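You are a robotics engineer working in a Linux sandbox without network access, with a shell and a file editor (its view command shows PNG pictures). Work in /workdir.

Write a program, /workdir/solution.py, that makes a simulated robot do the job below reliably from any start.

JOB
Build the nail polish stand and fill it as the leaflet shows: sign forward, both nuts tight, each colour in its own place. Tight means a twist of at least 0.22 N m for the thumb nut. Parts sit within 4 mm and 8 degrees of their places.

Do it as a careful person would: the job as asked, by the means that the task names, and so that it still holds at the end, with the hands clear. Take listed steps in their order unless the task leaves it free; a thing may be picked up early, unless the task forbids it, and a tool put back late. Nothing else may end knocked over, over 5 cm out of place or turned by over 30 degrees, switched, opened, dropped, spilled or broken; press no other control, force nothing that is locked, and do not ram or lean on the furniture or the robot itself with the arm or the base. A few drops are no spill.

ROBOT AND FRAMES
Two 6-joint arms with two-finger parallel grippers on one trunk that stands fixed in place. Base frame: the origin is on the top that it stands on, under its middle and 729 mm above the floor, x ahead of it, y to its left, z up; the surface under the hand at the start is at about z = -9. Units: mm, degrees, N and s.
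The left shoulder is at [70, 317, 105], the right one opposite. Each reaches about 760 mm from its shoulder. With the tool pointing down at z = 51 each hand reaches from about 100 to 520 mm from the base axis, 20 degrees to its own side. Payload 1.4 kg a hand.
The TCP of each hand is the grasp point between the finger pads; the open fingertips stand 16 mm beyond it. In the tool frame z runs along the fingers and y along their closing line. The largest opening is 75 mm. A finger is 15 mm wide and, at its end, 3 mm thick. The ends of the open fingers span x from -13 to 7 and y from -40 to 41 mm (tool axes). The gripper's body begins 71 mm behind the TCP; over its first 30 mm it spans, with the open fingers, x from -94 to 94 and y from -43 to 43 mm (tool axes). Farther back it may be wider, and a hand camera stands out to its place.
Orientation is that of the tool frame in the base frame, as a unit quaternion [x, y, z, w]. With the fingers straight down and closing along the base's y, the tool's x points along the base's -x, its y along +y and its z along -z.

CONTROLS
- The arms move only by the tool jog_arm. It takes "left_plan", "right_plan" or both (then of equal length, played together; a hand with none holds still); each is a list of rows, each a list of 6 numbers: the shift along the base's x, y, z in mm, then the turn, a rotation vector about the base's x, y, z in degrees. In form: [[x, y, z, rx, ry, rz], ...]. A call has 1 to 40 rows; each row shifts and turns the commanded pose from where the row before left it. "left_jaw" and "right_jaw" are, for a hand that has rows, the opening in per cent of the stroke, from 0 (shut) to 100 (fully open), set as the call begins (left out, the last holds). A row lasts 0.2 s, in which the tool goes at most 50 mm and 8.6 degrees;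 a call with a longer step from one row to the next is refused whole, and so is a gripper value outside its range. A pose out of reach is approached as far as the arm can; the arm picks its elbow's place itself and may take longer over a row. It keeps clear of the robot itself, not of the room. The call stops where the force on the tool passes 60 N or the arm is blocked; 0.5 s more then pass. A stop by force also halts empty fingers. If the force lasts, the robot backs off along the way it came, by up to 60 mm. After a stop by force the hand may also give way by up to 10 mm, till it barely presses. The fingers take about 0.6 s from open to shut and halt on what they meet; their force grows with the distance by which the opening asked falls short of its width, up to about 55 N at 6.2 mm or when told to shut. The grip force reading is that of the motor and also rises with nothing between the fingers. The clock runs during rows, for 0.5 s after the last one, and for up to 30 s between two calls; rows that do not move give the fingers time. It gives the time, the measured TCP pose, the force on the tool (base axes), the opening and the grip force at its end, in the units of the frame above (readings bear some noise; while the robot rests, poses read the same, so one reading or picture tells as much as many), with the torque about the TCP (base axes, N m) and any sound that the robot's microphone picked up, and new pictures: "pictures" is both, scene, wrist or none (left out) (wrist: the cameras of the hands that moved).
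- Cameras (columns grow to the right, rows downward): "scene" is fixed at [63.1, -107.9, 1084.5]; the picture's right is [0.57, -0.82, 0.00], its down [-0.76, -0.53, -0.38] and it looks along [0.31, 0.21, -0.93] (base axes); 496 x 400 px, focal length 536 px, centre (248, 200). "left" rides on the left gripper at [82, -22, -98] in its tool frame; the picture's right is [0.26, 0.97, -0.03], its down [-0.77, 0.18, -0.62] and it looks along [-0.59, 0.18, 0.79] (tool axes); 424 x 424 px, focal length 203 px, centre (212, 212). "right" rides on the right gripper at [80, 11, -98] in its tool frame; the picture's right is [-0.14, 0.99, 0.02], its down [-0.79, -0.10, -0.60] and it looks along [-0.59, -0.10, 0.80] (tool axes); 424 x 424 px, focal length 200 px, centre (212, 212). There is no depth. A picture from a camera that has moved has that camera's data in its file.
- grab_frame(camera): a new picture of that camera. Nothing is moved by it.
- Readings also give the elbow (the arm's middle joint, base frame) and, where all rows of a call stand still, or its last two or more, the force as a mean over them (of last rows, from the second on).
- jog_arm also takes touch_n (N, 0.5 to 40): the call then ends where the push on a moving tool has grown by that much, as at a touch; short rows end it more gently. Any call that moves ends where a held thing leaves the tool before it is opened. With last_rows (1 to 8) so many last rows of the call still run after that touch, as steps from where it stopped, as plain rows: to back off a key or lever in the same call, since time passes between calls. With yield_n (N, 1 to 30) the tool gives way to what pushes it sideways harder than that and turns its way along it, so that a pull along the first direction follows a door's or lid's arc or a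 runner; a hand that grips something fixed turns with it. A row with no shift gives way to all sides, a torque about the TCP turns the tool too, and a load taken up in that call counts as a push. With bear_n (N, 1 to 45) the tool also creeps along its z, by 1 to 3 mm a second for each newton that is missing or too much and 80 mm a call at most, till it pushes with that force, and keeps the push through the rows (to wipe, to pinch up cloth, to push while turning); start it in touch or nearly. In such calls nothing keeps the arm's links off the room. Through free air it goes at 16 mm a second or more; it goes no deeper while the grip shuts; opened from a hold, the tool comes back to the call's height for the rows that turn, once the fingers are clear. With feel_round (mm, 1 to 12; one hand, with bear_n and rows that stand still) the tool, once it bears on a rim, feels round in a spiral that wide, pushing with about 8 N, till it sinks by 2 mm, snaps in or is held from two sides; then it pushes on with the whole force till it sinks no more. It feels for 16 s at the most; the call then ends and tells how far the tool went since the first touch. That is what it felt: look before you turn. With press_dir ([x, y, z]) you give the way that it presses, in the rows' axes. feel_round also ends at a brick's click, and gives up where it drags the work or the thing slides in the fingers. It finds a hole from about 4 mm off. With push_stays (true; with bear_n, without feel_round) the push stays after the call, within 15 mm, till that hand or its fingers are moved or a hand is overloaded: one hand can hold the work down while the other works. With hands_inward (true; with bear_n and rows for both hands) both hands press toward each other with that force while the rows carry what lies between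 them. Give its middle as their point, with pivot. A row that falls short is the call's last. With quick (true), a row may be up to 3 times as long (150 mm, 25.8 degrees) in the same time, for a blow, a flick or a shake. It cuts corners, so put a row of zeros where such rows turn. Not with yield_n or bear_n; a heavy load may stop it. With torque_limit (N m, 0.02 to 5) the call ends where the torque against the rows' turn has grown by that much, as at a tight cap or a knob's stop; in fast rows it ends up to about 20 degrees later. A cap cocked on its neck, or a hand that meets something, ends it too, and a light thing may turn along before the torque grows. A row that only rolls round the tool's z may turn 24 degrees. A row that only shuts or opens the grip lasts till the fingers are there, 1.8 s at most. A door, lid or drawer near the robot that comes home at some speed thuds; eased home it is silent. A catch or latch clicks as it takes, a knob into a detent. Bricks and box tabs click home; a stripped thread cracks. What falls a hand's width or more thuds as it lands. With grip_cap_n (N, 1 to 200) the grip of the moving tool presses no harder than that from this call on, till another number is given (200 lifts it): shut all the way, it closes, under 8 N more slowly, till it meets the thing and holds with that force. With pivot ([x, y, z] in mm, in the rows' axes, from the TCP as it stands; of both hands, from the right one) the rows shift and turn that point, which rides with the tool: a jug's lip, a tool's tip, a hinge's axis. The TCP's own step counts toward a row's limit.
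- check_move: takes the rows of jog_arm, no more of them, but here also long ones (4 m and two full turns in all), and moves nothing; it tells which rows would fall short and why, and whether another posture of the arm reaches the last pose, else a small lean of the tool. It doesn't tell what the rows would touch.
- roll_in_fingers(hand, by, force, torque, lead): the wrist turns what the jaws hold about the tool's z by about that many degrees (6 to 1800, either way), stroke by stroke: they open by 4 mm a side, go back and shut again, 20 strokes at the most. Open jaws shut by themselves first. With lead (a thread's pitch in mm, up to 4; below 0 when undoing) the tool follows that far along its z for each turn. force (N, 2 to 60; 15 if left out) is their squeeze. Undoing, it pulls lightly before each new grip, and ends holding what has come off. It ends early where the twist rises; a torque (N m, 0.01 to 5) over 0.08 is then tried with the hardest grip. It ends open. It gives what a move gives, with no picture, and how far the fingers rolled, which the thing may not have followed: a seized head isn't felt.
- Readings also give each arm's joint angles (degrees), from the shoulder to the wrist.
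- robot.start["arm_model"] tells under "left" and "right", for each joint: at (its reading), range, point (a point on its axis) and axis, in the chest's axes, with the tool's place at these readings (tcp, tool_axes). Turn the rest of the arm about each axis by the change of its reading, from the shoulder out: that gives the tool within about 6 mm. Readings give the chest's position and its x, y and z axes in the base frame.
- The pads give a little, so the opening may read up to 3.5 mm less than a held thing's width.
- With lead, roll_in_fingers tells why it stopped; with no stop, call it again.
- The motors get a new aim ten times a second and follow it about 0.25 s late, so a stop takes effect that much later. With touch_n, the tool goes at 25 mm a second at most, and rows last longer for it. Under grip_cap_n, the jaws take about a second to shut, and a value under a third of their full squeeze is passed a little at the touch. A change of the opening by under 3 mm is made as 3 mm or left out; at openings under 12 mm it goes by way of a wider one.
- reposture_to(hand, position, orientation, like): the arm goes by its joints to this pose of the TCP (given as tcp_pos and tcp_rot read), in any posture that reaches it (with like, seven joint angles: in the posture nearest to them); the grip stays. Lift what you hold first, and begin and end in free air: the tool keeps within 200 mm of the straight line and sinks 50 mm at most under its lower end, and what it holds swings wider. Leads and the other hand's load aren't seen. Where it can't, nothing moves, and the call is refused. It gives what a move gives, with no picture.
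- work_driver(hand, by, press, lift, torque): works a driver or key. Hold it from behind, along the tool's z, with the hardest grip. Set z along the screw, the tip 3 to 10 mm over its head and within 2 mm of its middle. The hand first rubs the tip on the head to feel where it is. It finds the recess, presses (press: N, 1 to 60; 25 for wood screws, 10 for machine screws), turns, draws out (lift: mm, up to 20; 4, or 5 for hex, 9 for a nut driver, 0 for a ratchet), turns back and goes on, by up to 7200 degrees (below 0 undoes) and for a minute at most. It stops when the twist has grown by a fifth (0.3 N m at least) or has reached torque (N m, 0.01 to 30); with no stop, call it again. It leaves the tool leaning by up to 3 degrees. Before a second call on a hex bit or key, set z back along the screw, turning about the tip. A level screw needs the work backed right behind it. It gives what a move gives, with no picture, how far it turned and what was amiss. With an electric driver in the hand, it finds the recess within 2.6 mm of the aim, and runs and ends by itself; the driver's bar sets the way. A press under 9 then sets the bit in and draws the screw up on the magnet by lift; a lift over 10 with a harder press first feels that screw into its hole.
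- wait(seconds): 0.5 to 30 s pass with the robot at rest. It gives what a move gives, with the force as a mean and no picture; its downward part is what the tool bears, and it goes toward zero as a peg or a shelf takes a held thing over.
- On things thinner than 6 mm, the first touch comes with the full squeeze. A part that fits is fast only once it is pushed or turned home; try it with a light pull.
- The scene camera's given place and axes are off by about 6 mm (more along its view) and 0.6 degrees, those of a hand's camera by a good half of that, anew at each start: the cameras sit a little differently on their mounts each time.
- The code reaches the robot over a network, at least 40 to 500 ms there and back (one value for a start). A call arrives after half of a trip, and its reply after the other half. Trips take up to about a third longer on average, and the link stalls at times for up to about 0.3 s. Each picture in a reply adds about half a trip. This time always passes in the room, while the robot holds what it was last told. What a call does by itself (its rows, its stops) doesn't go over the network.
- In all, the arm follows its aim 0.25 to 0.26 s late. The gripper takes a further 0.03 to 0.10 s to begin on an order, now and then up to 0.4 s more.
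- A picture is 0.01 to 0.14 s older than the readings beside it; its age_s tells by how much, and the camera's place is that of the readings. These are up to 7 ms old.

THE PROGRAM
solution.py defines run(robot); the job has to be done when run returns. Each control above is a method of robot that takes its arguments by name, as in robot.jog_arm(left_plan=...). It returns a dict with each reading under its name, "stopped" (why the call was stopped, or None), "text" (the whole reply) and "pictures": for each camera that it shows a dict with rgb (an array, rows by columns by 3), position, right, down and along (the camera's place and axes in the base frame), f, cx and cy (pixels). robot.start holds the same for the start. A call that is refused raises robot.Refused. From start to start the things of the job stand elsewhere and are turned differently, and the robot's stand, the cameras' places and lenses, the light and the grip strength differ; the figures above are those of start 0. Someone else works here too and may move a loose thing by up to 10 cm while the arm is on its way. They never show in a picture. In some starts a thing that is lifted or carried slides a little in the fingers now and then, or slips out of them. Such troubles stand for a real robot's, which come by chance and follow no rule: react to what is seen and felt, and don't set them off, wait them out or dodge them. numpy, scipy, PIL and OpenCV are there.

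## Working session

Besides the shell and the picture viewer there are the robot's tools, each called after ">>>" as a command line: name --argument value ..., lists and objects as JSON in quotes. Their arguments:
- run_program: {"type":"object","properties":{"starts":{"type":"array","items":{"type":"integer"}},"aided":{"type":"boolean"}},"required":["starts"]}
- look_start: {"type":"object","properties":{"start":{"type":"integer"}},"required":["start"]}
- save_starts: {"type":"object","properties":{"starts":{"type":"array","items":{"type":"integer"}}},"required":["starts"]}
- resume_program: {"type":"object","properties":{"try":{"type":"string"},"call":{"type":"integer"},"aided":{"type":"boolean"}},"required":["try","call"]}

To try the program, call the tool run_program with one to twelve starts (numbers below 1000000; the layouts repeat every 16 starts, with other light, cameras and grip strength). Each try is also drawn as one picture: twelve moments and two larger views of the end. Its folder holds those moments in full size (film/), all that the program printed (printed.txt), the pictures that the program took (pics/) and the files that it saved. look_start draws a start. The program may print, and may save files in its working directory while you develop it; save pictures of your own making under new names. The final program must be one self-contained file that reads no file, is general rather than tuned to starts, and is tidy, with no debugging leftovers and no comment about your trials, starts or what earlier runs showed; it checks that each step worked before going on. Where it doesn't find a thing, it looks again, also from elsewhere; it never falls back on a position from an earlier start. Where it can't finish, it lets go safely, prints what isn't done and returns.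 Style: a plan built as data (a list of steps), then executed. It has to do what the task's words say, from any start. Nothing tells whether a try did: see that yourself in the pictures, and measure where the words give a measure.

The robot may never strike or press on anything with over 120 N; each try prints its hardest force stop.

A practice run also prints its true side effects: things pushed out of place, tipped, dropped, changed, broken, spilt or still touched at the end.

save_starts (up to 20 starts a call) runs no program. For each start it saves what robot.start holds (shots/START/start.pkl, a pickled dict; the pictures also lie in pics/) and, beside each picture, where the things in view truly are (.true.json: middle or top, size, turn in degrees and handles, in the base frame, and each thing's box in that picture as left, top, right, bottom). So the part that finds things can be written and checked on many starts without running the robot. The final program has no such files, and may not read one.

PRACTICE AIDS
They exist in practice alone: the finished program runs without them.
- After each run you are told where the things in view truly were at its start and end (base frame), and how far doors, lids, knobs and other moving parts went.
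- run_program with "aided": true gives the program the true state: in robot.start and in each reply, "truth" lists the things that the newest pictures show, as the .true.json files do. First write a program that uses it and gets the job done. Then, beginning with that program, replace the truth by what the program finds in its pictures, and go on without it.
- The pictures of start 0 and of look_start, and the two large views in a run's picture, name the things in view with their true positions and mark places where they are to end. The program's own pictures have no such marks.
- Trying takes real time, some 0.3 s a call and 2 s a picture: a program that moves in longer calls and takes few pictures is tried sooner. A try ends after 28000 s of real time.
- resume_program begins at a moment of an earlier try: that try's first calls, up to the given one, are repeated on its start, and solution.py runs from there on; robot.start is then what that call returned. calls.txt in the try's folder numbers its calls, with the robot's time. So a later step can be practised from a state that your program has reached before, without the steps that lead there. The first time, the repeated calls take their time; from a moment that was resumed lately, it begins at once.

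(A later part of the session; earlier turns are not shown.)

```bash
cd /workdir && cat src/kin.py src/calib.py src/shape.py
```

```text
import collections
import functools
import itertools
import math
import time

import cv2
import numpy as np
from scipy import linalg, ndimage, optimize, sparse, spatial
from scipy.spatial.transform import Rotation

# ---------------------------------------------------------------- poses

EX, EY, EZ = np.eye(3)


def rot(vector):
    """Rotation matrix of a rotation vector given in degrees."""
    return cv2.Rodrigues(np.radians(np.asarray(vector, float)))[0]


def rotvec(matrix):
    """Rotation vector, in degrees, of a rotation matrix or a pose."""
    return Rotation.from_matrix(matrix[:3, :3]).as_rotvec(degrees=True)


def pose(position=(0, 0, 0), rotation=None):
    result = np.eye(4)
    result[:3, 3] = position
    if rotation is not None:
        result[:3, :3] = rotation
    return result


def inv(T):
    return pose(-T[:3, :3].T @ T[:3, 3], T[:3, :3].T)


def apply(T, points):
    return np.asarray(points, float) @ T[:3, :3].T + T[:3, 3]


def shifted(T, shift):
    return pose(T[:3, 3] + shift, T[:3, :3])


def unit(vector):
    return np.asarray(vector, float) / max(np.linalg.norm(vector), 1e-12)


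def wrap(angle, period=360.0):
    return (angle + period / 2) % period - period / 2


def yaw_of(T):
    return math.degrees(math.atan2(T[1, 0] - T[0, 1], T[0, 0] + T[1, 1]))


def hand_turn(yaw, lean=0.0, roll=0.0):
    """Tool axes: fingers down, leaning away from the camera by lean, then turned by yaw."""
    return rot(EZ * yaw) @ rot(EX * roll) @ rot(-EY * lean) @ np.diag([-1.0, 1.0, -1.0])


# ---------------------------------------------------------------- arm kinematics

ARM_FOOT = {"left": np.array([60.0, 300.0, 105.0]), "right": np.array([60.0, -300.0, 105.0])}
JOINT_SIGN = {"left": np.array([-1, 1, 1, 1, 1, 1.0]), "right": np.array([1, 1, 1, 1, -1, -1.0])}
JOINT_ZERO = np.array([0, 0, 90, 90, 90, 0.0])
JOINT_LOW = np.array([-148, -88, -88, -178, -88, -118.0])
JOINT_HIGH = np.array([148, 118, 85, -2, 88, 118.0])
JOINT_AXES = (EZ, EY, EY, EY, EX, EZ)
LINKS = np.array([[20, 0, 0], [0, 0, 264], [245, 0, 60], [0, 0, -74], [0, 0, 0], [-44, 0, -166.3]])


def chain(side, q):
    """Poses of the six links, each at its joint, and of the tool."""
    T, frames = pose(ARM_FOOT[side]), []
    for angle, axis, link in zip(q, JOINT_AXES, LINKS):
        T = T @ pose(rotation=rot(axis * angle))
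        frames.append(T)
        T = T @ pose(link)
    return frames + [T @ pose(rotation=hand_turn(0))]


def joints_for(side, T):
    """Joint angles for a tool pose, and how much farther the arm could stretch."""
    R = T[:3, :3] @ np.diag([-1.0, 1.0, -1.0])
    wrist = T[:3, 3] - R @ LINKS[5] - ARM_FOOT[side]
    swing = math.atan2(wrist[1], wrist[0])
    M = rot(-EZ * math.degrees(swing)) @ R
    pitch = math.atan2(M[0, 2], M[2, 2])
    q5 = math.asin(max(-1.0, min(1.0, -M[1, 2])))
    q6 = math.atan2(M[1, 0], M[1, 1])
    out = math.hypot(wrist[0], wrist[1]) + 74 * math.sin(pitch) - 20
    up = wrist[2] + 74 * math.cos(pitch)
    upper, fore, span = 264.0, math.hypot(245, 60), math.hypot(out, up)
    spare = upper + fore - 6 - span
    span = max(30.0, min(span, upper + fore - 0.01))
    q2 = math.atan2(out, up) - math.acos((upper ** 2 + span ** 2 - fore ** 2) / (2 * upper * span))
    bend = math.acos((span ** 2 - upper ** 2 - fore ** 2) / (2 * upper * fore))
    q3 = bend - math.atan2(245, 60)
    q = np.degrees([swing, q2, q3, pitch - q2 - q3, q5, q6])
    return q, spare


# ---------------------------------------------------------------- where the hands truly are

SIDES = ("left", "right")
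OTHER = {"left": "right", "right": "left"}
LINK_MASSES = ((1, (0, 0, 130), 1.47), (2, (120, 0, 55), 0.98), (3, (55, 0, -60), 0.47),
               (4, (0, 0, -35), 0.4), (5, (0, 0, -90), 0.6))
READING_WEIGHTS = np.array([0.25, 0.25, 0.25, 0.7, 0.7, 0.7])
SLACK_SIGMA = np.array([0.6, 0.6, 0.6, 0.15, 0.15, 0.15])


def cross(a, b):
    a, b = np.asarray(a, float), np.asarray(b, float)
    return a[..., [1, 2, 0]] * b[..., [2, 0, 1]] - a[..., [2, 0, 1]] * b[..., [1, 2, 0]]


def nudged(T, step):
    """A pose shifted and turned about its own origin."""
    return pose(T[:3, 3] + step[:3], rot(step[3:]) @ T[:3, :3])


def difference(A, B):
    """The step that takes pose B to pose A."""
    return np.r_[A[:3, 3] - B[:3, 3], rotvec(A[:3, :3] @ B[:3, :3].T)]


def twists(centre, axes=np.eye(3)):
    """Twists about the base origin (columns) of shifts along the axes and turns about centre."""
    J = np.zeros((6, 6))
    J[:3, :3] = axes
    J[3:, 3:] = np.radians(axes)
    J[:3, 3:] = cross(centre, J[3:, 3:].T).T
    return J


def read_pose(reply, side):
    return pose(reply[side + "_tcp_pos"], Rotation.from_quat(reply[side + "_tcp_rot"]).as_matrix())


def read_joints(reply, side):
    """The joint angles that best agree with their own readings and with the tool's."""
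    q = (np.delete(reply[side + "_joint angles"], 2) - JOINT_ZERO) * JOINT_SIGN[side]
    T = chain(side, q)[-1]
    J = np.array([difference(chain(side, q + turn)[-1], T) for turn in np.eye(6)]).T * READING_WEIGHTS[:, None]
    return q + np.linalg.solve(J.T @ J + np.eye(6), J.T @ (difference(read_pose(reply, side), T) * READING_WEIGHTS))


def camera_pose(picture):
    U, _, V = np.linalg.svd(np.array([picture["right"], picture["down"], picture["along"]], float).T)
    return pose(picture["position"], U @ V)


class Calibration:
    """An arm's errors: joint zeros, sag and play under its own weight, its foot and its camera's mount."""

    SIGMA = np.array([1.0, 1.0, 1.0, 2.5, 2.5, 2.5, 0.03, 0.04, 0.15, 0.25, 0.12, 0.12, 0.12, 0.08,
                      10, 10, 10, 0.3, 0.3, 0.1, 3, 3, 3, 0.25, 0.25, 0.25])

    def __init__(self, side, start):
        self.side = side
        self.joint = np.r_[np.zeros(6), 0.055, 0.06, 0.38, 0.45, 0.15, 0.15, 0.15, 0.07]
        self.foot = pose(ARM_FOOT[side])
        self.mount = inv(read_pose(start, side)) @ camera_pose(start["pictures"][side])
        self.slack = np.zeros(6)

    def step(self, change):
        self.joint = self.joint + change[:14]
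        self.foot = nudged(self.foot, change[14:20])
        self.mount = nudged(self.mount, change[20:])

    def _terms(self, q):
        frames = chain(self.side, q)
        points = np.array([F[:3, 3] for F in frames[:6]])
        axes = np.array([F[:3, :3] @ axis for F, axis in zip(frames, JOINT_AXES)])
        torque = np.zeros(6)
        for link, centre, mass in LINK_MASSES:
            lever = apply(frames[link], centre) - points[:link + 1]
            torque[:link + 1] += (cross(lever, -0.00981 * mass * EZ) * axes[:link + 1]).sum(1)
        basis = np.hstack([np.eye(6), np.diag(torque)[:, 1:5], np.diag(np.tanh(torque / 0.1))[:, 1:5]])
        return basis, np.radians(np.vstack([cross(points, axes).T, axes.T]))

    def tool(self, q, slack=None):
        """The true tool pose at these joint readings, and its twists by the joint and foot terms."""
        basis, screws = self._terms(q)
        T = self.foot @ pose(-ARM_FOOT[self.side]) @ chain(self.side, q + basis @ self.joint)[-1]
        return nudged(T, self.slack if slack is None else slack), np.hstack([screws @ basis, twists(self.foot[:3, 3])])

    def frames(self, q):
        """The true poses of the links and of the tool."""
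        true = q + self._terms(q)[0] @ self.joint
        return self.foot @ pose(-ARM_FOOT[self.side]) @ np.array(chain(self.side, true))

    def roughly_for(self, T):
        """About the joint readings at which the tool has this pose, and their margin to the limits."""
        true, spare = joints_for(self.side, pose(ARM_FOOT[self.side]) @ inv(self.foot) @ T)
        q = true - self.joint[:6]
        return q, min(spare, (q - JOINT_LOW).min(), (JOINT_HIGH - q).min())

    def readings_for(self, T):
        """The joint readings at which the tool truly has this pose."""
        q = self.roughly_for(nudged(T, -self.slack))[0]
        return q + self.joint[:6] - self._terms(q)[0] @ self.joint

    def torques(self, q, point, force):
        """The joint torques (N mm) that make the tool push with a force at a point."""
        return np.degrees(self._terms(q)[1]).T @ np.r_[force, cross(point, force)]


class Shot:
    """A hand camera's picture with the readings of both arms."""

    def __init__(self, reply, side, calibrations):
        picture = reply["pictures"][side]
        self.side, self.calibrations = side, calibrations
        self.rgb = np.ascontiguousarray(picture["rgb"], np.uint8)
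        self.f = float(picture["f"])
        self.centre = np.array([picture["cx"], picture["cy"]]) - 0.5
        self.q = {s: read_joints(reply, s) for s in SIDES}
        self.width = {s: reply[s + "_width"] for s in SIDES}
        self.slack = {s: calibrations[s].slack for s in SIDES}
        self.maps = {}
        self.refresh()

    def refresh(self, sides=SIDES):
        self.tool = getattr(self, "tool", {})
        self.tool.update({s: self.calibrations[s].tool(self.q[s], self.slack[s]) for s in sides})
        self.camera = self.tool[self.side][0] @ self.calibrations[self.side].mount

    def project(self, points):
        local = (np.asarray(points, float) - self.camera[:3, 3]) @ self.camera[:3, :3]
        return local[..., :2] / np.maximum(local[..., 2:], 1e-3) * self.f + self.centre

    def rays(self, pixels):
        flat = (np.asarray(pixels, float) - self.centre) / self.f
        return np.concatenate([flat, np.ones_like(flat[..., :1])], -1) @ self.camera[:3, :3].T

    def inside(self, pixels, border=3):
        return ((pixels >= border) & (pixels <= np.array(self.rgb.shape[1::-1]) - 1 - border)).all(-1)


def feature_tracks(shots, features, tolerance):
    """Rows (shot, track, x, y) of picture features that several shots show."""
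    parent = {}

    def root(key):
        while parent.setdefault(key, key) != key:
            key = parent[key]
        return key

    rays = [shot.rays(pixels) for shot, (pixels, _) in zip(shots, features)]
    rays = [(r / np.linalg.norm(r, axis=1, keepdims=True)).astype(np.float32) for r in rays]
    flat = [(pixels - shot.centre) / shot.f for shot, (pixels, _) in zip(shots, features)]
    for i, a in enumerate(shots):
        for j, b in enumerate(shots[:i]):
            if a.camera[:3, 2] @ b.camera[:3, 2] < 0.1 or min(len(flat[i]), len(flat[j])) < 10:
                continue
            normal = cross(unit(a.camera[:3, 3] - b.camera[:3, 3]), rays[i]).astype(np.float32)
            alike = (features[i][1] @ features[j][1].T) * (np.abs(normal @ rays[j].T) < tolerance)
            own, other, best = np.arange(len(alike)), alike.argmax(1), alike.max(1)
            mutual = alike.argmax(0)[other] == own
            alike[own, other] = 0
            own = own[mutual & (best > 0.9) & (1 - best < 0.6 * (1 - alike.max(1)))]
            if tolerance > 0.05:
                if len(own) < 14:
                    continue
                matrix, kept = cv2.findEssentialMat(flat[i][own], flat[j][other[own]], np.eye(3),
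                                                    cv2.USAC_MAGSAC, 0.99, 0.004)
                if matrix is None or kept.sum() < 12:
                    continue
                own = own[kept[:, 0] > 0]
            for k in own:
                parent[root((i, k))] = root((j, other[k]))
    groups = {}
    for key in list(parent):
        groups.setdefault(root(key), []).append(key)
    groups = [g for g in groups.values() if len({i for i, _ in g}) == len(g)]
    return np.array([(i, n, *flat[i][k]) for n, g in enumerate(groups) for i, k in g]).reshape(-1, 4)


class Bundle:
    """Feature tracks as evidence on the poses of the cameras that saw them."""

    def __init__(self, shots, tracks):
        self.shots = shots
        self.shot, self.point, self.seen = tracks[:, 0].astype(int), tracks[:, 1].astype(int), tracks[:, 2:]
        first = np.unique(self.point, return_index=True)[1]
        self.anchor = self.shot[first][self.point]
        self.place = np.c_[self.seen[first], np.full(len(first), 0.3)]
        self.f = np.array([s.f for s in shots])[self.shot]
        self.error = np.zeros(len(tracks))

    def _linearise(self):
        cameras = np.array([s.camera for s in self.shots])
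        R, B = cameras[self.shot, :3, :3], cameras[self.anchor, :3, :3]
        offset = (cameras[self.anchor, :3, 3] - cameras[self.shot, :3, 3]) / 300
        place = self.place[self.point]
        ray = np.einsum("nij,nj->ni", B[:, :, :2], place[:, :2]) + B[:, :, 2] + offset * place[:, 2:]
        local = np.einsum("nji,nj->ni", R, ray)
        depth = np.maximum(local[:, 2:], 0.05)
        miss = (local[:, :2] / depth - self.seen) * self.f[:, None]
        D = R.transpose(0, 2, 1)[:, :2] - (local[:, :2] / depth)[:, :, None] * R[:, None, :, 2]
        D = D * (self.f / depth[:, 0])[:, None, None]
        by_point = D @ np.concatenate([B[:, :, :2], offset[:, :, None]], 2)
        nearness = place[:, 2:] / 300
        by_camera = np.concatenate([-D * nearness[:, None],
                                    cross(D, (ray + cameras[self.shot, :3, 3] * nearness)[:, None])], 2)
        return miss, by_point, by_camera

    def equations(self, scale):
        """Normal equations in the cameras' twists, with the points solved for and taken out."""
        count, views = len(self.place), len(self.shots)

        def total(index, size, terms):
            out = np.zeros((size,) + terms.shape[1:])
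            np.add.at(out, index, terms)
            return out

        for reach in (30, 3, 1):
            miss, by_point, by_camera = self._linearise()
            self.error = np.linalg.norm(miss, axis=1)
            weight = (1 / (1 + (self.error / scale / reach) ** 2) / (1.5 * scale))[:, None, None] ** 2
            point_t = weight * by_point.transpose(0, 2, 1)
            inverse = np.linalg.inv(total(self.point, count, point_t @ by_point) + 0.1 * np.eye(3))
            slope = total(self.point, count, point_t @ miss[:, :, None])
            self.place -= (inverse @ slope)[:, :, 0]
        camera_t = weight * by_camera.transpose(0, 2, 1)
        mixed = np.zeros((views, count, 6, 3))
        mixed[self.shot, self.point] = camera_t @ by_point
        reduced = (mixed @ inverse).transpose(0, 2, 1, 3).reshape(views * 6, -1)
        H = linalg.block_diag(*total(self.shot, views, camera_t @ by_camera))
        g = total(self.shot, views, camera_t @ miss[:, :, None]).ravel()
        return H - reduced @ mixed.transpose(0, 2, 1, 3).reshape(views * 6, -1).T, g - reduced @ slope.ravel()

    def points(self):
        """The well-fitting tracked points that are near."""
        first = np.unique(self.point, return_index=True)[1]
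        good = (np.bincount(self.point, self.error < 0.7) >= 3) & (self.place[:, 2] > 0.3)
        cameras = np.array([s.camera for s in self.shots])[self.anchor[first][good]]
        local = np.c_[self.place[good, :2], np.ones(good.sum())] * 300 / self.place[good, 2:]
        return np.einsum("nij,nj->ni", cameras[:, :3, :3], local) + cameras[:, :3, 3]


# ---------------------------------------------------------------- shapes

class Shape:
    """A rigid thing: solids for collisions and hiding, and edges to be found in pictures.

    An edge sample holds its point, its tangent, the normals and widths of the two faces
    that meet there, and the length of edge that it stands for.
    """

    def __init__(self, colour):
        self.colour = colour
        self.solids = np.zeros((0, 7))
        self.edges = np.zeros((0, 15))
        self.flanks = np.zeros((0, 5))

    def solid(self, low, high, is_round=False):
        low, high = np.array(low, float), np.array(high, float)
        self.solids = np.vstack([self.solids, np.r_[(low + high) / 2, np.abs(high - low) / 2, is_round]])
        low, high = (self.solids[:, :3] - self.solids[:, 3:6]).min(0), (self.solids[:, :3] + self.solids[:, 3:6]).max(0)
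        self.centre, self.half, self.radius = (low + high) / 2, (high - low) / 2, np.linalg.norm(high - low) / 2
        return self

    def line(self, a, b, first, second, widths=(50, 50), step=2.5):
        a, b = np.array(a, float), np.array(b, float)
        length = np.linalg.norm(b - a)
        count = max(1, int((length - 1) / (step if length < 60 else 1.6 * step)))
        along = (np.arange(count) + 1) / (count + 1)
        rest = np.r_[unit(b - a), first, second, widths, length / (count + 1)]
        self.edges = np.vstack([self.edges, np.c_[a + along[:, None] * (b - a), np.tile(rest, (count, 1))]])

    def outline(self, corners, normal, depth, face=50, hole=False, step=2.5):
        """The rim of a flat face, its corners counterclockwise about normal."""
        corners = np.array(corners, float)
        for a, b in zip(corners, np.roll(corners, -1, 0)):
            wall = unit(cross(b - a, normal)) * (-1 if hole else 1)
            self.line(a, b, normal, wall if depth else normal, (face, depth or face), step)

    def rectangle(self, x, y, half_x, half_y, z, depth, **options):
        signs = ((-1, -1), (1, -1), (1, 1), (-1, 1))
        self.outline([(x + i * half_x, y + j * half_y, z) for i, j in signs], EZ, depth, **options)

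    def prism(self, corners, normal, depth, face=50, step=2.5):
        """All edges of a flat face drawn out backwards by depth."""
        corners = np.array(corners, float)
        self.outline(corners, normal, depth, face, step=step)
        self.outline(corners[::-1] - depth * normal, -normal, depth, face, step=step)
        for a, b, c in zip(np.roll(corners, 1, 0), corners, np.roll(corners, -1, 0)):
            if cross(b - a, c - b) @ normal > 0:
                self.line(b, b - depth * normal, unit(cross(b - a, normal)), unit(cross(c - b, normal)),
                          (np.linalg.norm(b - a), np.linalg.norm(c - b)), step)

    def box(self, low, high, face=None, step=2.5):
        (x0, y0, z0), (x1, y1, z1) = low, high
        self.prism([(x0, y0, z1), (x1, y0, z1), (x1, y1, z1), (x0, y1, z1)], EZ, z1 - z0,
                   face or min(x1 - x0, y1 - y0), step)
        return self.solid(low, high)

    def ring(self, centre, radius, normal, depth, hole=False):
        count = int(max(12, radius * 2.4))
        for angle in np.arange(count) * 2 * math.pi / count:
            out = np.array([math.cos(angle), math.sin(angle), 0])
            self.edges = np.vstack([self.edges, np.r_[centre + radius * out, cross(EZ, out), normal,
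                                                      -out if hole else out, 2 * radius, depth, 6.3 * radius / count]])

    def flank(self, x, y, low, high):
        """The outline of an upright round wall between two (radius, z) pairs."""
        count = max(2, int((high[1] - low[1]) / 2))
        for t in (np.arange(count) + 0.5) / count:
            radius, z = np.array(low) * (1 - t) + np.array(high) * t
            self.flanks = np.vstack([self.flanks, (x, y, z, radius, (high[1] - low[1]) / count)])

    def post(self, x, y, radius, z0, z1):
        return self.solid((x - radius, y - radius, z0), (x + radius, y + radius, z1), True)

    def balls(self):
        """Balls (x, y, z, radius) that stand for the shape."""
        return np.vstack([self.edges[::2, :4] * (1, 1, 1, 0), self.flanks[::2, :4] * (1, 1, 1, 0.5)])

    def edges_from(self, eye):
        """All edge samples for an eye given in the shape's frame."""
        rows = [self.edges]
        toward = (eye - self.flanks[:, :3]) * (1, 1, 0)
        distance = np.maximum(np.linalg.norm(toward, axis=1, keepdims=True), 1e-6)
        toward, radius = toward / distance, self.flanks[:, 3:4]
        near = np.minimum(radius / distance, 1)
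        for way in (-1, 1):
            out = near * toward + way * np.sqrt(1 - near ** 2) * cross(EZ, toward)
            ones = np.ones_like(radius)
            rows.append(np.hstack([self.flanks[:, :3] + radius * out, ones * EZ, out + toward / 2, out - toward / 2,
                                   ones * (50, 50), self.flanks[:, 4:]])[near[:, 0] < 0.7])
        return np.vstack(rows)

    def hides(self, eye, points, shrink=0.25):
        """Whether a solid lies between the eye and each point, all in the shape's frame."""
        start = (eye - self.solids[:, :3])[:, None]
        half = self.solids[:, None, 3:6] - shrink
        ray = (points - eye + 1e-9)[None]
        near, far = -start / ray - half / np.abs(ray), -start / ray + half / np.abs(ray)
        for k in np.flatnonzero(self.solids[:, 6]):
            square = (ray[0, :, :2] ** 2).sum(1)
            middle = -(ray[0, :, :2] @ start[k, 0, :2]) / square
            room = middle ** 2 - (start[k, 0, :2] @ start[k, 0, :2] - half[k, 0, 0] ** 2) / square
            room = np.sign(room) * np.sqrt(np.abs(room))
            near[k, :, :2], far[k, :, :2] = (middle - room)[:, None], (middle + room)[:, None]
        return (np.maximum(near.max(2), 0) < np.minimum(far.min(2), 1)).any(0)

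    def distance(self, points):
        """Signed distance from each point, given in the shape's frame."""
        offset = np.abs(points[None] - self.solids[:, None, :3])
        for k in np.flatnonzero(self.solids[:, 6]):
            offset[k, :, 0], offset[k, :, 1] = np.hypot(offset[k, :, 0], offset[k, :, 1]), -99
        offset -= self.solids[:, None, 3:6]
        outside = np.maximum(offset, 0)
        return (np.sqrt(np.einsum("kni,kni->kn", outside, outside)) + np.minimum(offset.max(2), 0)).min(0)
```

```bash
cd /workdir && cat src/edges.py src/estimate.py src/hand.py src/parts.py
```

```text
# ---------------------------------------------------------------- edges in pictures

def sample(image, pixels):
    """Image values at any array of pixel positions."""
    flat = np.ascontiguousarray(pixels, np.float32).reshape(-1, 2)
    padded = np.resize(flat, (-(-max(len(flat), 1) // 512), 512, 2))
    values = cv2.remap(image, padded, None, cv2.INTER_LINEAR, borderMode=cv2.BORDER_REPLICATE)
    return values.reshape((-1,) + image.shape[2:])[:len(flat)].reshape(np.shape(pixels)[:-1] + image.shape[2:])


def hidden(eye, points, things, shrink=0.25):
    """Whether any of the (shape, pose) pairs stands between the eye and each point."""
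    result = np.zeros(len(points), bool)
    ray = points - eye
    square = (ray ** 2).sum(1)
    for shape, T in things:
        toward = apply(T, shape.centre) - eye
        along = np.clip(ray @ toward / square, 0, 1)
        close = ~result & (((along[:, None] * ray - toward) ** 2).sum(1) < (shape.radius - shrink) ** 2)
        if close.any():
            back = inv(T)
            result[close] = shape.hides(apply(back, eye), apply(back, points[close]), shrink)
    return result


class EdgeMatch:
    """The places in one shot where a shape's visible edges may lie.

    With a colour map only the outline is sought, where that map falls off; without one,
    every edge is sought where the picture changes.
    """

    def __init__(self, shot, shape, T, others, reach, colour_map=None, free=None, border=3):
        self.shot = shot
        eye = apply(inv(T), shot.camera[:3, 3])
        edges = shape.edges_from(eye)
        view = eye - edges[:, :3]
        distance = np.linalg.norm(view, axis=1, keepdims=True)
        facing = np.einsum("nki,ni->nk", edges[:, 6:12].reshape(-1, 2, 3), view / distance)
        breadth = facing * edges[:, 12:14] * shot.f / distance
        is_outline = facing.min(1) <= 0
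        keep = np.where(is_outline, breadth.max(1) > 1.5, (breadth.min(1) > 2.2) & (colour_map is None))
        points = apply(T, edges[:, :3])
        pixels = shot.project(points)
        keep &= shot.inside(pixels, border)
        if free is not None:
            keep[keep] = sample(free, pixels[keep]) > 0.9
        keep[keep] = ~hidden(shot.camera[:3, 3], points[keep], [(shape, T)])
        keep[keep] = ~hidden(shot.camera[:3, 3], points[keep], others)
        edges, points, pixels, is_outline = edges[keep], points[keep], pixels[keep], is_outline[keep]
        along = shot.project(points + edges[:, 3:6] @ T[:3, :3].T * 0.1) - pixels
        stretch = np.linalg.norm(along, axis=1, keepdims=True) + 1e-9
        along = along / stretch
        normal = along[:, ::-1] * (1, -1)
        outward = shot.project(points + (edges[:, 6:9] + edges[:, 9:12]) @ T[:3, :3].T * 0.1) - pixels
        normal *= np.where((normal * outward).sum(1) < 0, -1, 1)[:, None]
        self.points, self.pixels, self.normal, self.is_outline = edges[:, :3], pixels, normal, is_outline
        self.weight = np.minimum(1.0, edges[:, 14] * stretch[:, 0] / 0.3)
        self.miss = np.full(len(edges), 99.0)
        if len(edges) and reach:
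            self._search(along, reach, colour_map, free)

    def _search(self, along, reach, colour_map, free):
        step = 0.5 if colour_map is None else 1.0
        offsets = np.arange(-reach - 2 * step, reach + 2.1 * step, step)
        track = self.pixels[:, None] + offsets[:, None] * self.normal[:, None]
        spots = track + np.array([-1.0, 0, 1.0])[:, None, None, None] * along[:, None]
        if colour_map is None:
            profile = sample(self.shot.rgb, spots).astype(np.float32).mean(0)
            strength = np.linalg.norm(profile[:, 2:] - profile[:, :-2], axis=2) / 30
        else:
            profile = sample(colour_map, spots).mean(0)
            strength = (profile[:, :-2] - profile[:, 2:]) * 2
        left, middle, right = strength[:, :-2], strength[:, 1:-1], strength[:, 2:]
        peak = np.where((middle > left) & (middle >= right) & (middle > 0.2), middle, 0)
        if free is not None:
            peak = peak * (sample(free, track[:, 2:-2]) > 0.5)
        place = offsets[2:-2] + step * (right - left) / np.maximum(2 * (2 * middle - left - right), 1e-6)
        best = np.argsort(-peak, axis=1)[:, :3]
        self.strength = np.take_along_axis(peak, best, 1)
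        self.found = np.where(self.strength > 0, np.take_along_axis(place, best, 1), 999)

    def equations(self, T, scale):
        """Normal equations in the twist of the shape against the camera."""
        camera = self.shot.camera
        points = apply(T, self.points)
        pixels = self.shot.project(points)
        misses = ((pixels - self.pixels) * self.normal).sum(1)[:, None] - self.found
        merit = np.sqrt(self.strength) / (1 + (misses / scale / 2) ** 2)
        pick = np.arange(len(points)), merit.argmax(1)
        self.miss = misses[pick]
        weight = self.weight * np.minimum(self.strength[pick], 1) / (1 + (self.miss / scale) ** 2) ** 2 / scale ** 2
        depth = (points - camera[:3, 3]) @ camera[:3, 2]
        slope = np.c_[self.normal * self.shot.f, -((pixels - self.shot.centre) * self.normal).sum(1)]
        slope = slope @ camera[:3, :3].T / depth[:, None]
        J = np.c_[slope, cross(points, slope), self.is_outline, self.normal]
        H, g = J.T @ (weight[:, None] * J), J.T @ (weight * self.miss)
        bias = H[:6, 6:] @ np.linalg.inv(H[6:, 6:] + np.diag(1 / (np.array([0.35, 0.12, 0.12]) * scale) ** 2))
        return H[:6, :6] - bias @ H[6:, :6], g[:6] - bias @ g[6:]

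    def support(self, within=0.8):
        """How much visible edge lies where it should, and how much there is."""
        return np.array([self.weight @ (np.abs(self.miss) < within), self.weight.sum()])


# ---------------------------------------------------------------- the estimate of the scene

WIDE = ((24, 8.0, True), (14, 4.0, True), (7, 2.0, True), (3, 1.2, False), (2, 0.7, False))
NEAR = WIDE[2:]
FINE = ((4, 2.0, False),) + WIDE[3:]
ROUGH = ((8, 4.0, False),) + FINE


class Thing:
    """A shape with its pose: in the base frame, or in the tool frame of the hand that holds it."""

    def __init__(self, name, shape, T):
        self.name, self.shape, self.T = name, shape, T
        self.holder = self.index = self.seat = None

    def pose_in(self, shot):
        return self.T if self.holder is None else shot.tool[self.holder][0] @ self.T


class Estimate:
    """An iterated Kalman filter over both arms' calibrations and the poses of all things."""

    def __init__(self, start):
        self.calibration = {side: Calibration(side, start) for side in SIDES}
        self.offset = {"left": 0, "right": 32}
        self.covariance = np.diag(np.tile(np.r_[Calibration.SIGMA, SLACK_SIGMA], 2) ** 2)
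        self.things, self.fixtures = [], []

    def doubt(self, thing, sigma, axes=np.eye(3), about=(0, 0, 0)):
        """Take up a thing, or forget how well it was known; sigma holds along axes, at its point about."""
        if thing.index is None:
            thing.index = len(self.covariance)
            self.covariance = linalg.block_diag(self.covariance, np.eye(6))
        if thing not in self.things:
            self.things.append(thing)
        spread = linalg.block_diag(axes, axes)
        spread[:3, 3:] = cross(thing.T[:3, :3] @ about, np.radians(axes).T).T
        spread = spread * np.asarray(sigma, float)
        own = slice(thing.index, thing.index + 6)
        self.covariance[own] = self.covariance[:, own] = 0
        self.covariance[own, own] = spread @ spread.T

    def arm_moved(self, side, degrees):
        """The error that the calibration leaves changes as an arm moves."""
        kept = math.exp(-degrees / 25)
        own = slice(self.offset[side] + 26, self.offset[side] + 32)
        self.calibration[side].slack = self.calibration[side].slack * kept
        self.covariance[own] *= kept
        self.covariance[:, own] *= kept
        self.covariance[own, own] += np.diag(SLACK_SIGMA ** 2) * (1 - kept ** 2)

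    def match(self, shot, thing, reach, by_colour=False):
        colours = colour_map(shot, thing.shape.colour) if by_colour else None
        return EdgeMatch(shot, thing.shape, thing.pose_in(shot), self.blockers(shot, thing), reach, colours,
                         clear_of_hand(shot))

    def blockers(self, shot, thing=None):
        """The (shape, pose) pairs that may hide a thing in a shot."""
        side = OTHER[shot.side]
        if "arm" not in shot.maps:
            shot.maps["arm"] = arm_solids(self.calibration[side], shot.q[side], shot.width[side])
        others = [(other.shape, other.pose_in(shot)) for other in self.things if other is not thing]
        return others + self.fixtures + shot.maps["arm"]

    def try_fit(self, shots, thing, schedule, sigma=None):
        """Fit one thing with the cameras held as they are; gives its support."""
        if sigma is None:
            own = slice(thing.index, thing.index + 6)
            firmness = np.linalg.inv(self.covariance[own, own] + np.diag(SLACK_SIGMA ** 2))
        else:
            firmness = np.diag(1 / np.asarray(sigma, float) ** 2)
        first, matches = thing.T, []
        for reach, scale, by_colour in schedule:
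            matches = [m for m in (self.match(shot, thing, reach, by_colour) for shot in shots) if len(m.points) > 3]
            for _ in range(3):
                H, g = firmness.copy(), firmness @ difference(thing.T, first)
                for match in matches:
                    J = self._own_twists(thing, match.shot)
                    curve, slope = match.equations(thing.pose_in(match.shot), scale)
                    H, g = H + J.T @ curve @ J, g + J.T @ slope
                thing.T = nudged(thing.T, -np.linalg.solve(H, g))
        return sum((match.support() for match in matches), np.zeros(2))

    @staticmethod
    def _own_twists(thing, shot):
        axes = np.eye(3) if thing.holder is None else shot.tool[thing.holder][0][:3, :3]
        return twists(thing.pose_in(shot)[:3, 3], axes)

    def update(self, shots, things, schedule=FINE, bundle=None, fingers=False):
        """Improve the whole estimate by what the shots show of the things."""
        known = len(self.covariance)
        slacks = {id(self.calibration[side].slack): (self.offset[side] + 26, self.calibration[side].slack)
                  for side in SIDES}
        for shot in shots:
            for slack in shot.slack.values():
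                slacks.setdefault(id(slack), (known + 6 * (len(slacks) - 2), slack))
        past = [slack for index, slack in slacks.values() if index >= known]
        firmness = linalg.block_diag(np.linalg.inv(self.covariance), *[np.diag(SLACK_SIGMA ** -2)] * len(past))
        moved = np.concatenate([np.zeros(known)] + past)

        def of_tool(shot, side):
            J, at, slack_at = np.zeros((6, len(moved))), self.offset[side], slacks[id(shot.slack[side])][0]
            J[:, at:at + 20] = shot.tool[side][1]
            J[:, slack_at:slack_at + 6] = twists(shot.tool[side][0][:3, 3])
            return J

        def of_camera(shot):
            J, at = of_tool(shot, shot.side), self.offset[shot.side] + 20
            J[:, at:at + 6] = twists(shot.camera[:3, 3], shot.tool[shot.side][0][:3, :3])
            return J

        def of_thing(shot, thing):
            J = np.zeros((6, len(moved))) if thing.holder is None else of_tool(shot, thing.holder)
            if thing.index is not None:
                J[:, thing.index:thing.index + 6] = self._own_twists(thing, shot)
            return J

        for shot in shots:
            shot.refresh()
        for reach, scale, by_colour in schedule:
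            pairs = [(thing, self.match(shot, thing, reach, by_colour)) for shot in shots for thing in things]
            if fingers:
                pairs += [(finger, EdgeMatch(shot, finger.shape, finger.pose_in(shot), [], reach,
                                             colour_map(shot, "dark") if by_colour else None))
                          for shot in shots for finger in fingers_in(shot)]
            pairs = [(thing, match) for thing, match in pairs if len(match.points) > 3]
            for _ in range(3):
                H, g = firmness.copy(), firmness @ moved
                if bundle is not None:
                    J = np.vstack([of_camera(shot) for shot in bundle.shots])
                    curve, slope = bundle.equations(scale)
                    H, g = H + J.T @ curve @ J, g + J.T @ slope
                for thing, match in pairs:
                    J = of_thing(match.shot, thing) - of_camera(match.shot)
                    used = np.flatnonzero(J.any(0))
                    curve, slope = match.equations(thing.pose_in(match.shot), scale)
                    H[np.ix_(used, used)] += J[:, used].T @ curve @ J[:, used]
                    g[used] += J[:, used].T @ slope
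                step = -np.linalg.solve(H, g)
                moved += step
                for side, at in self.offset.items():
                    self.calibration[side].step(step[at:at + 26])
                for at, slack in slacks.values():
                    slack += step[at:at + 6]
                for thing in self.things:
                    thing.T = nudged(thing.T, step[thing.index:thing.index + 6])
                for shot in shots:
                    shot.refresh()
        covariance = np.linalg.inv(H)[:known, :known]
        self.covariance = (covariance + covariance.T) / 2
        return {thing: sum((m.support() for t, m in pairs if t is thing), np.zeros(2)) for thing in things}


# ---------------------------------------------------------------- the hand in its own camera

# Cuts through a finger from its tip up: z, x of its back edge, thickness.
FINGER_CUTS = ((16, -6, 2.8), (-10, -29, 7.2), (-30, -50, 16), (-50, -76, 25), (-62, -97, 30), (-72, -97, 32))
FINGER_FRONT = 7.0


def finger_shape(way):
    """The edges of a finger that its hand's camera sees against the background."""
    shape = Shape("dark").solid((-97, -1, -110), (-96, 1, -109))
    shape.line((5.9, way * 3.36, 12.55), (6.1, way * 7.31, -10.45), EX, way * EY / 5 - EX)
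    shape.line((6.1, way * 9.32, -15.45), (6.4, way * 22.11, -46.45), EX, way * EY / 5 - EX)
    shape.line((5.9, -way * 0.5, 15.75), (5.9, way * 1.5, 15.75), EX, EZ)
    shape.line((-7.2, -way * 0.17, 13.55), (-27.5, way * 0.57, -8.45), -way * EY, -EX)
    if way > 0:
        shape.line((6.4, -32, -62.95), (6.4, -25, -62.95), EX, EZ)
    return shape


FINGER_SHAPES = {way: finger_shape(way) for way in (-1, 1)}


def fingers_in(shot):
    fingers = [Thing("finger", shape, pose(way * EY * shot.width[shot.side] / 2))
               for way, shape in FINGER_SHAPES.items()]
    for finger in fingers:
        finger.holder = shot.side
    return fingers


def hand_mask(shot):
    mask = np.zeros(shot.rgb.shape[:2], np.uint8)
    half = shot.width[shot.side] / 2
    pieces = [[(x, y, z) for x in (-97, 8) for y in (-45, 45) for z in (-63, -140)]]
    for way in (-1, 1):
        for cuts in zip(FINGER_CUTS, FINGER_CUTS[1:]):
            pieces.append([(x, way * (half + y), z) for z, back, thick in cuts
                           for x in (back, FINGER_FRONT - 1) for y in (0, thick)])
    for piece in pieces:
        pixels = np.clip(shot.project(apply(shot.tool[shot.side][0], piece)), -2000, 2000)
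        cv2.fillConvexPoly(mask, cv2.convexHull(np.round(pixels).astype(np.int32)), 1)
    return mask


def clear_of_hand(shot):
    """1 where the shot shows something else than its own hand."""
    if "clear" not in shot.maps:
        shot.maps["clear"] = 1 - cv2.dilate(hand_mask(shot), np.ones((5, 5), np.uint8))
    return shot.maps["clear"]


# ---------------------------------------------------------------- the room that an arm takes

FINGER_LEVELS = (16, 11, 6, 0, -6, -13, -21, -30, -40, -51, -62)
LINK_SHAPES = {0: Shape(None).post(0, 0, 58, -105, 45),
               1: Shape(None).post(0, 0, 48, -35, 300),
               2: Shape(None).solid((-40, -42, -38), (60, 42, 95)).solid((60, -38, 25), (278, 38, 95)),
               3: Shape(None).solid((-33, -33, -107), (82, 33, 0))}
LINK_BALLS = {1: [(0, 0, z, 48) for z in (130, 200, 264)],
              2: [(x, 0, 60, 42) for x in (45, 95, 145, 195, 245)],
              3: [(0, 0, -74, 36), (62, 0, -74, 36), (50, 0, -30, 30)]}


def finger_cut(z):
    """The x of a finger's back edge and its thickness at this z."""
    levels, backs, widths = np.array(FINGER_CUTS[::-1], float).T
    return np.interp(z, levels, backs), np.interp(z, levels, widths)


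def camera_middle(mount):
    return apply(mount, (0, 0, -16))


@functools.lru_cache(None)
def gripper_balls(width):
    balls = []
    for z in FINGER_LEVELS:
        back, thick = finger_cut(z)
        for x in np.linspace(back, FINGER_FRONT, 3 + int(-back / 14)):
            balls += [(x, way * (width / 2 + y), z, 0) for way in (-1, 1) for y in (0, thick)]
    balls += [(x, y, z, 10) for x in np.linspace(-88, -1, 6) for y in np.linspace(-36, 36, 6) for z in (-72, -96)]
    balls += [(x, y, -84, 10) for x in (-88, -1) for y in np.linspace(-36, 36, 6)]
    return np.array(balls + [(-44, 0, z, 31) for z in (-105, -122, -140)], float)


def hand_balls(width, mount):
    """Balls (x, y, z, radius) in the tool frame that stand for a hand with its camera."""
    camera = camera_middle(mount)
    stalk = [(*(t * camera + (1 - t) * np.array([-20, 0, -120])), 12) for t in (0.2, 0.35, 0.5, 0.65, 0.8)]
    return np.vstack([gripper_balls(round(width)), stalk, (*camera, 21)])


def hand_shape(width, mount):
    camera = camera_middle(mount)
    shape = Shape(None).solid((-97, -45, -105), (8, 45, -63)).post(-44, 0, 30, -166, -105)
    shape.solid(camera - 17, camera + 17).solid((-20, min(camera[1], 0) - 8, -130), (camera[0], max(camera[1], 0) + 8, -106))
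    for low, high in zip(FINGER_LEVELS, FINGER_LEVELS[1:]):
        back, thick = finger_cut(high)
        for way in (-1, 1):
            shape.solid((back, way * (width / 2 - 0.5), low + 1), (FINGER_FRONT + 1, way * (width / 2 + thick + 1), high))
    return shape


def arm_solids(calibration, q, width):
    """The (shape, pose) pairs of an arm with its hand."""
    frames = calibration.frames(q)
    links = [(shape, frames[link]) for link, shape in LINK_SHAPES.items()]
    return links + [(hand_shape(width, calibration.mount), frames[-1])]


def moved_balls(T, balls):
    balls = np.asarray(balls, float)
    return np.c_[apply(T, balls[:, :3]), balls[:, 3]]


class Obstacles:
    """The solids of several (shape, pose) pairs."""

    FAR = 40.0

    def __init__(self, placed):
        self.centre = np.vstack([apply(T, shape.solids[:, :3]) for shape, T in placed])
        self.axes = np.array([T[:3, :3] for shape, T in placed for _ in shape.solids])
        solids = np.vstack([shape.solids for shape, _ in placed])
        self.half, self.is_round = solids[:, 3:6], solids[:, 6] > 0
        self.extent = np.einsum("nij,nj->ni", np.abs(self.axes), self.half) + self.FAR

    def gap(self, balls):
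        """The least distance between the balls and the solids, FAR at most."""
        low, high = (balls[:, :3] - balls[:, 3:]).min(0), (balls[:, :3] + balls[:, 3:]).max(0)
        near = ((self.centre + self.extent > low) & (self.centre - self.extent < high)).all(1)
        if not near.any():
            return self.FAR
        offset = np.abs(self.axes[near].transpose(0, 2, 1) @ (balls[:, :3].T - self.centre[near, :, None]))
        is_round = self.is_round[near]
        offset[is_round, 0], offset[is_round, 1] = np.hypot(offset[is_round, 0], offset[is_round, 1]), -99
        offset -= self.half[near, :, None]
        distance = np.sqrt((np.maximum(offset, 0) ** 2).sum(1)) + np.minimum(offset.max(1), 0)
        return min(self.FAR, (distance - balls[:, 3]).min())


# ---------------------------------------------------------------- the kit

# The stand's frame lies on the middle of the base's top, with x to the back and y to the left.
BOARD_TOP, TABLE_TOP = -16.3, -28.3
RAIL_Y, RAIL_TOP = 100.0, 15.6
STEPS = ((35.0, 76.0), (-9.0, 51.0), (-53.0, 26.0))
STUD_X, POST_TOP, STUD_TOP = 67.0, 146.0, 164.0
POCKETS_Y = (67.5, 22.5, -22.5, -67.5)
SHELF_TOP, POCKET_FLOOR, SIGN_BAR = 11.0, 4.0, 6.0
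LEAFLET_POSE = pose((248.2, 0, 0), rot(EY * 30))


def base_shape():
    shape = Shape("gold").box((-90.1, -119.8, -13.5), (89.2, 119.8, 0))
    shape.rectangle(-82.2, 0, 4.1, 50, 0, 0)
    for y in (-RAIL_Y, RAIL_Y):
        shape.box((-81.2, y - 9, 0), (81.2, y + 9, RAIL_TOP), face=6)
        shape.rectangle(0, y, 75.45, 3.2, RAIL_TOP, 14, face=6, hole=True)
    return shape


def side_shape():
    shape = Shape("pink").solid((59, -3, 0), (75, 3, POST_TOP)).post(STUD_X, 0, 2.3, POST_TOP, STUD_TOP)
    shape.flank(STUD_X, 0, (2.2, POST_TOP + 3), (2.2, STUD_TOP - 2))
    corners = [(-75, 0), (75, 0), (75, POST_TOP), (59, POST_TOP)]
    for x, z in STEPS:
        corners += [(corners[-1][0], z), (x + 8, z), (x + 8, z + 11.7), (x + 6.5, z + 13.2),
                    (x - 6.5, z + 13.2), (x - 8, z + 11.7), (x - 8, z), (x - 22, z)]
        shape.solid((x - 22, -3, 0), (75, 3, z)).solid((x - 8, -3, z), (x + 8, 3, z + 12.5))
    shape.prism([(x, -3, z) for x, z in corners], -EY, 6)
    return shape


def shelf_shape():
    shape = Shape("white").box((-21, -111, 0), (21, 111, SHELF_TOP))
    for y in POCKETS_Y:
        shape.ring((0, y, SHELF_TOP), 14.56, EZ, 7, hole=True)
    for y in (-RAIL_Y, RAIL_Y):
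        shape.rectangle(0, y, 8.6, 3.6, SHELF_TOP, 11, hole=True)
    return shape


def sign_shape():
    shape = Shape("pink").box((-9, -111, 0), (9, 111, SIGN_BAR)).box((-2.3, -64.8, SIGN_BAR), (2.3, 64.8, 41.8))
    for y in (-RAIL_Y, RAIL_Y):
        shape.ring((0, y, SIGN_BAR), 3.2, EZ, 6, hole=True)
    return shape


def nut_shape():
    shape = Shape("gold").post(0, 0, 12.5, 4, 14).post(0, 0, 6, 0, 4)
    shape.ring((0, 0, 14), 12.5, EZ, 10)
    shape.ring((0, 0, 14), 2.55, EZ, 10, hole=True)
    shape.ring((0, 0, 4), 12.5, -EZ, 10)
    shape.flank(0, 0, (12.5, 5), (12.5, 13))
    return shape


def bottle_shape():
    shape = Shape(None).post(0, 0, 13.3, 1, 34).post(0, 0, 7.6, 34, 50).post(0, 0, 6.6, 50, 69)
    shape.flank(0, 0, (13.7, 5), (13.7, 29))
    shape.flank(0, 0, (7.9, 40), (6.6, 67))
    shape.ring((0, 0, 1), 13.2, -EZ, 30)
    shape.ring((0, 0, 38), 8, -EZ, 30)
    shape.ring((0, 0, 69), 6.5, EZ, 30)
    return shape


def bench_shape():
    shape = Shape(None).solid((-600, -1500, -100), (900, 1200, TABLE_TOP))
    shape.solid((-112, -553, TABLE_TOP), (218, 327, BOARD_TOP))
    for x in (137, 199):
        shape.solid((x - 9, -93, BOARD_TOP), (x + 9, 69, 0))
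    for y in (-392.5, -482.5):
        shape.solid((-45, y - 4, BOARD_TOP), (218, y + 4, BOARD_TOP + 10))
    return shape


BASE, SIDE, SHELF, SIGN = base_shape(), side_shape(), shelf_shape(), sign_shape()
NUT, BOTTLE, BENCH = nut_shape(), bottle_shape(), bench_shape()
LEAFLET = Shape(None).solid((0, -117, -30), (60, 303, 277))
MAST = Shape(None).post(0, 0, 35, -20, 1100).post(0, 0, 65, -20, 50)
```

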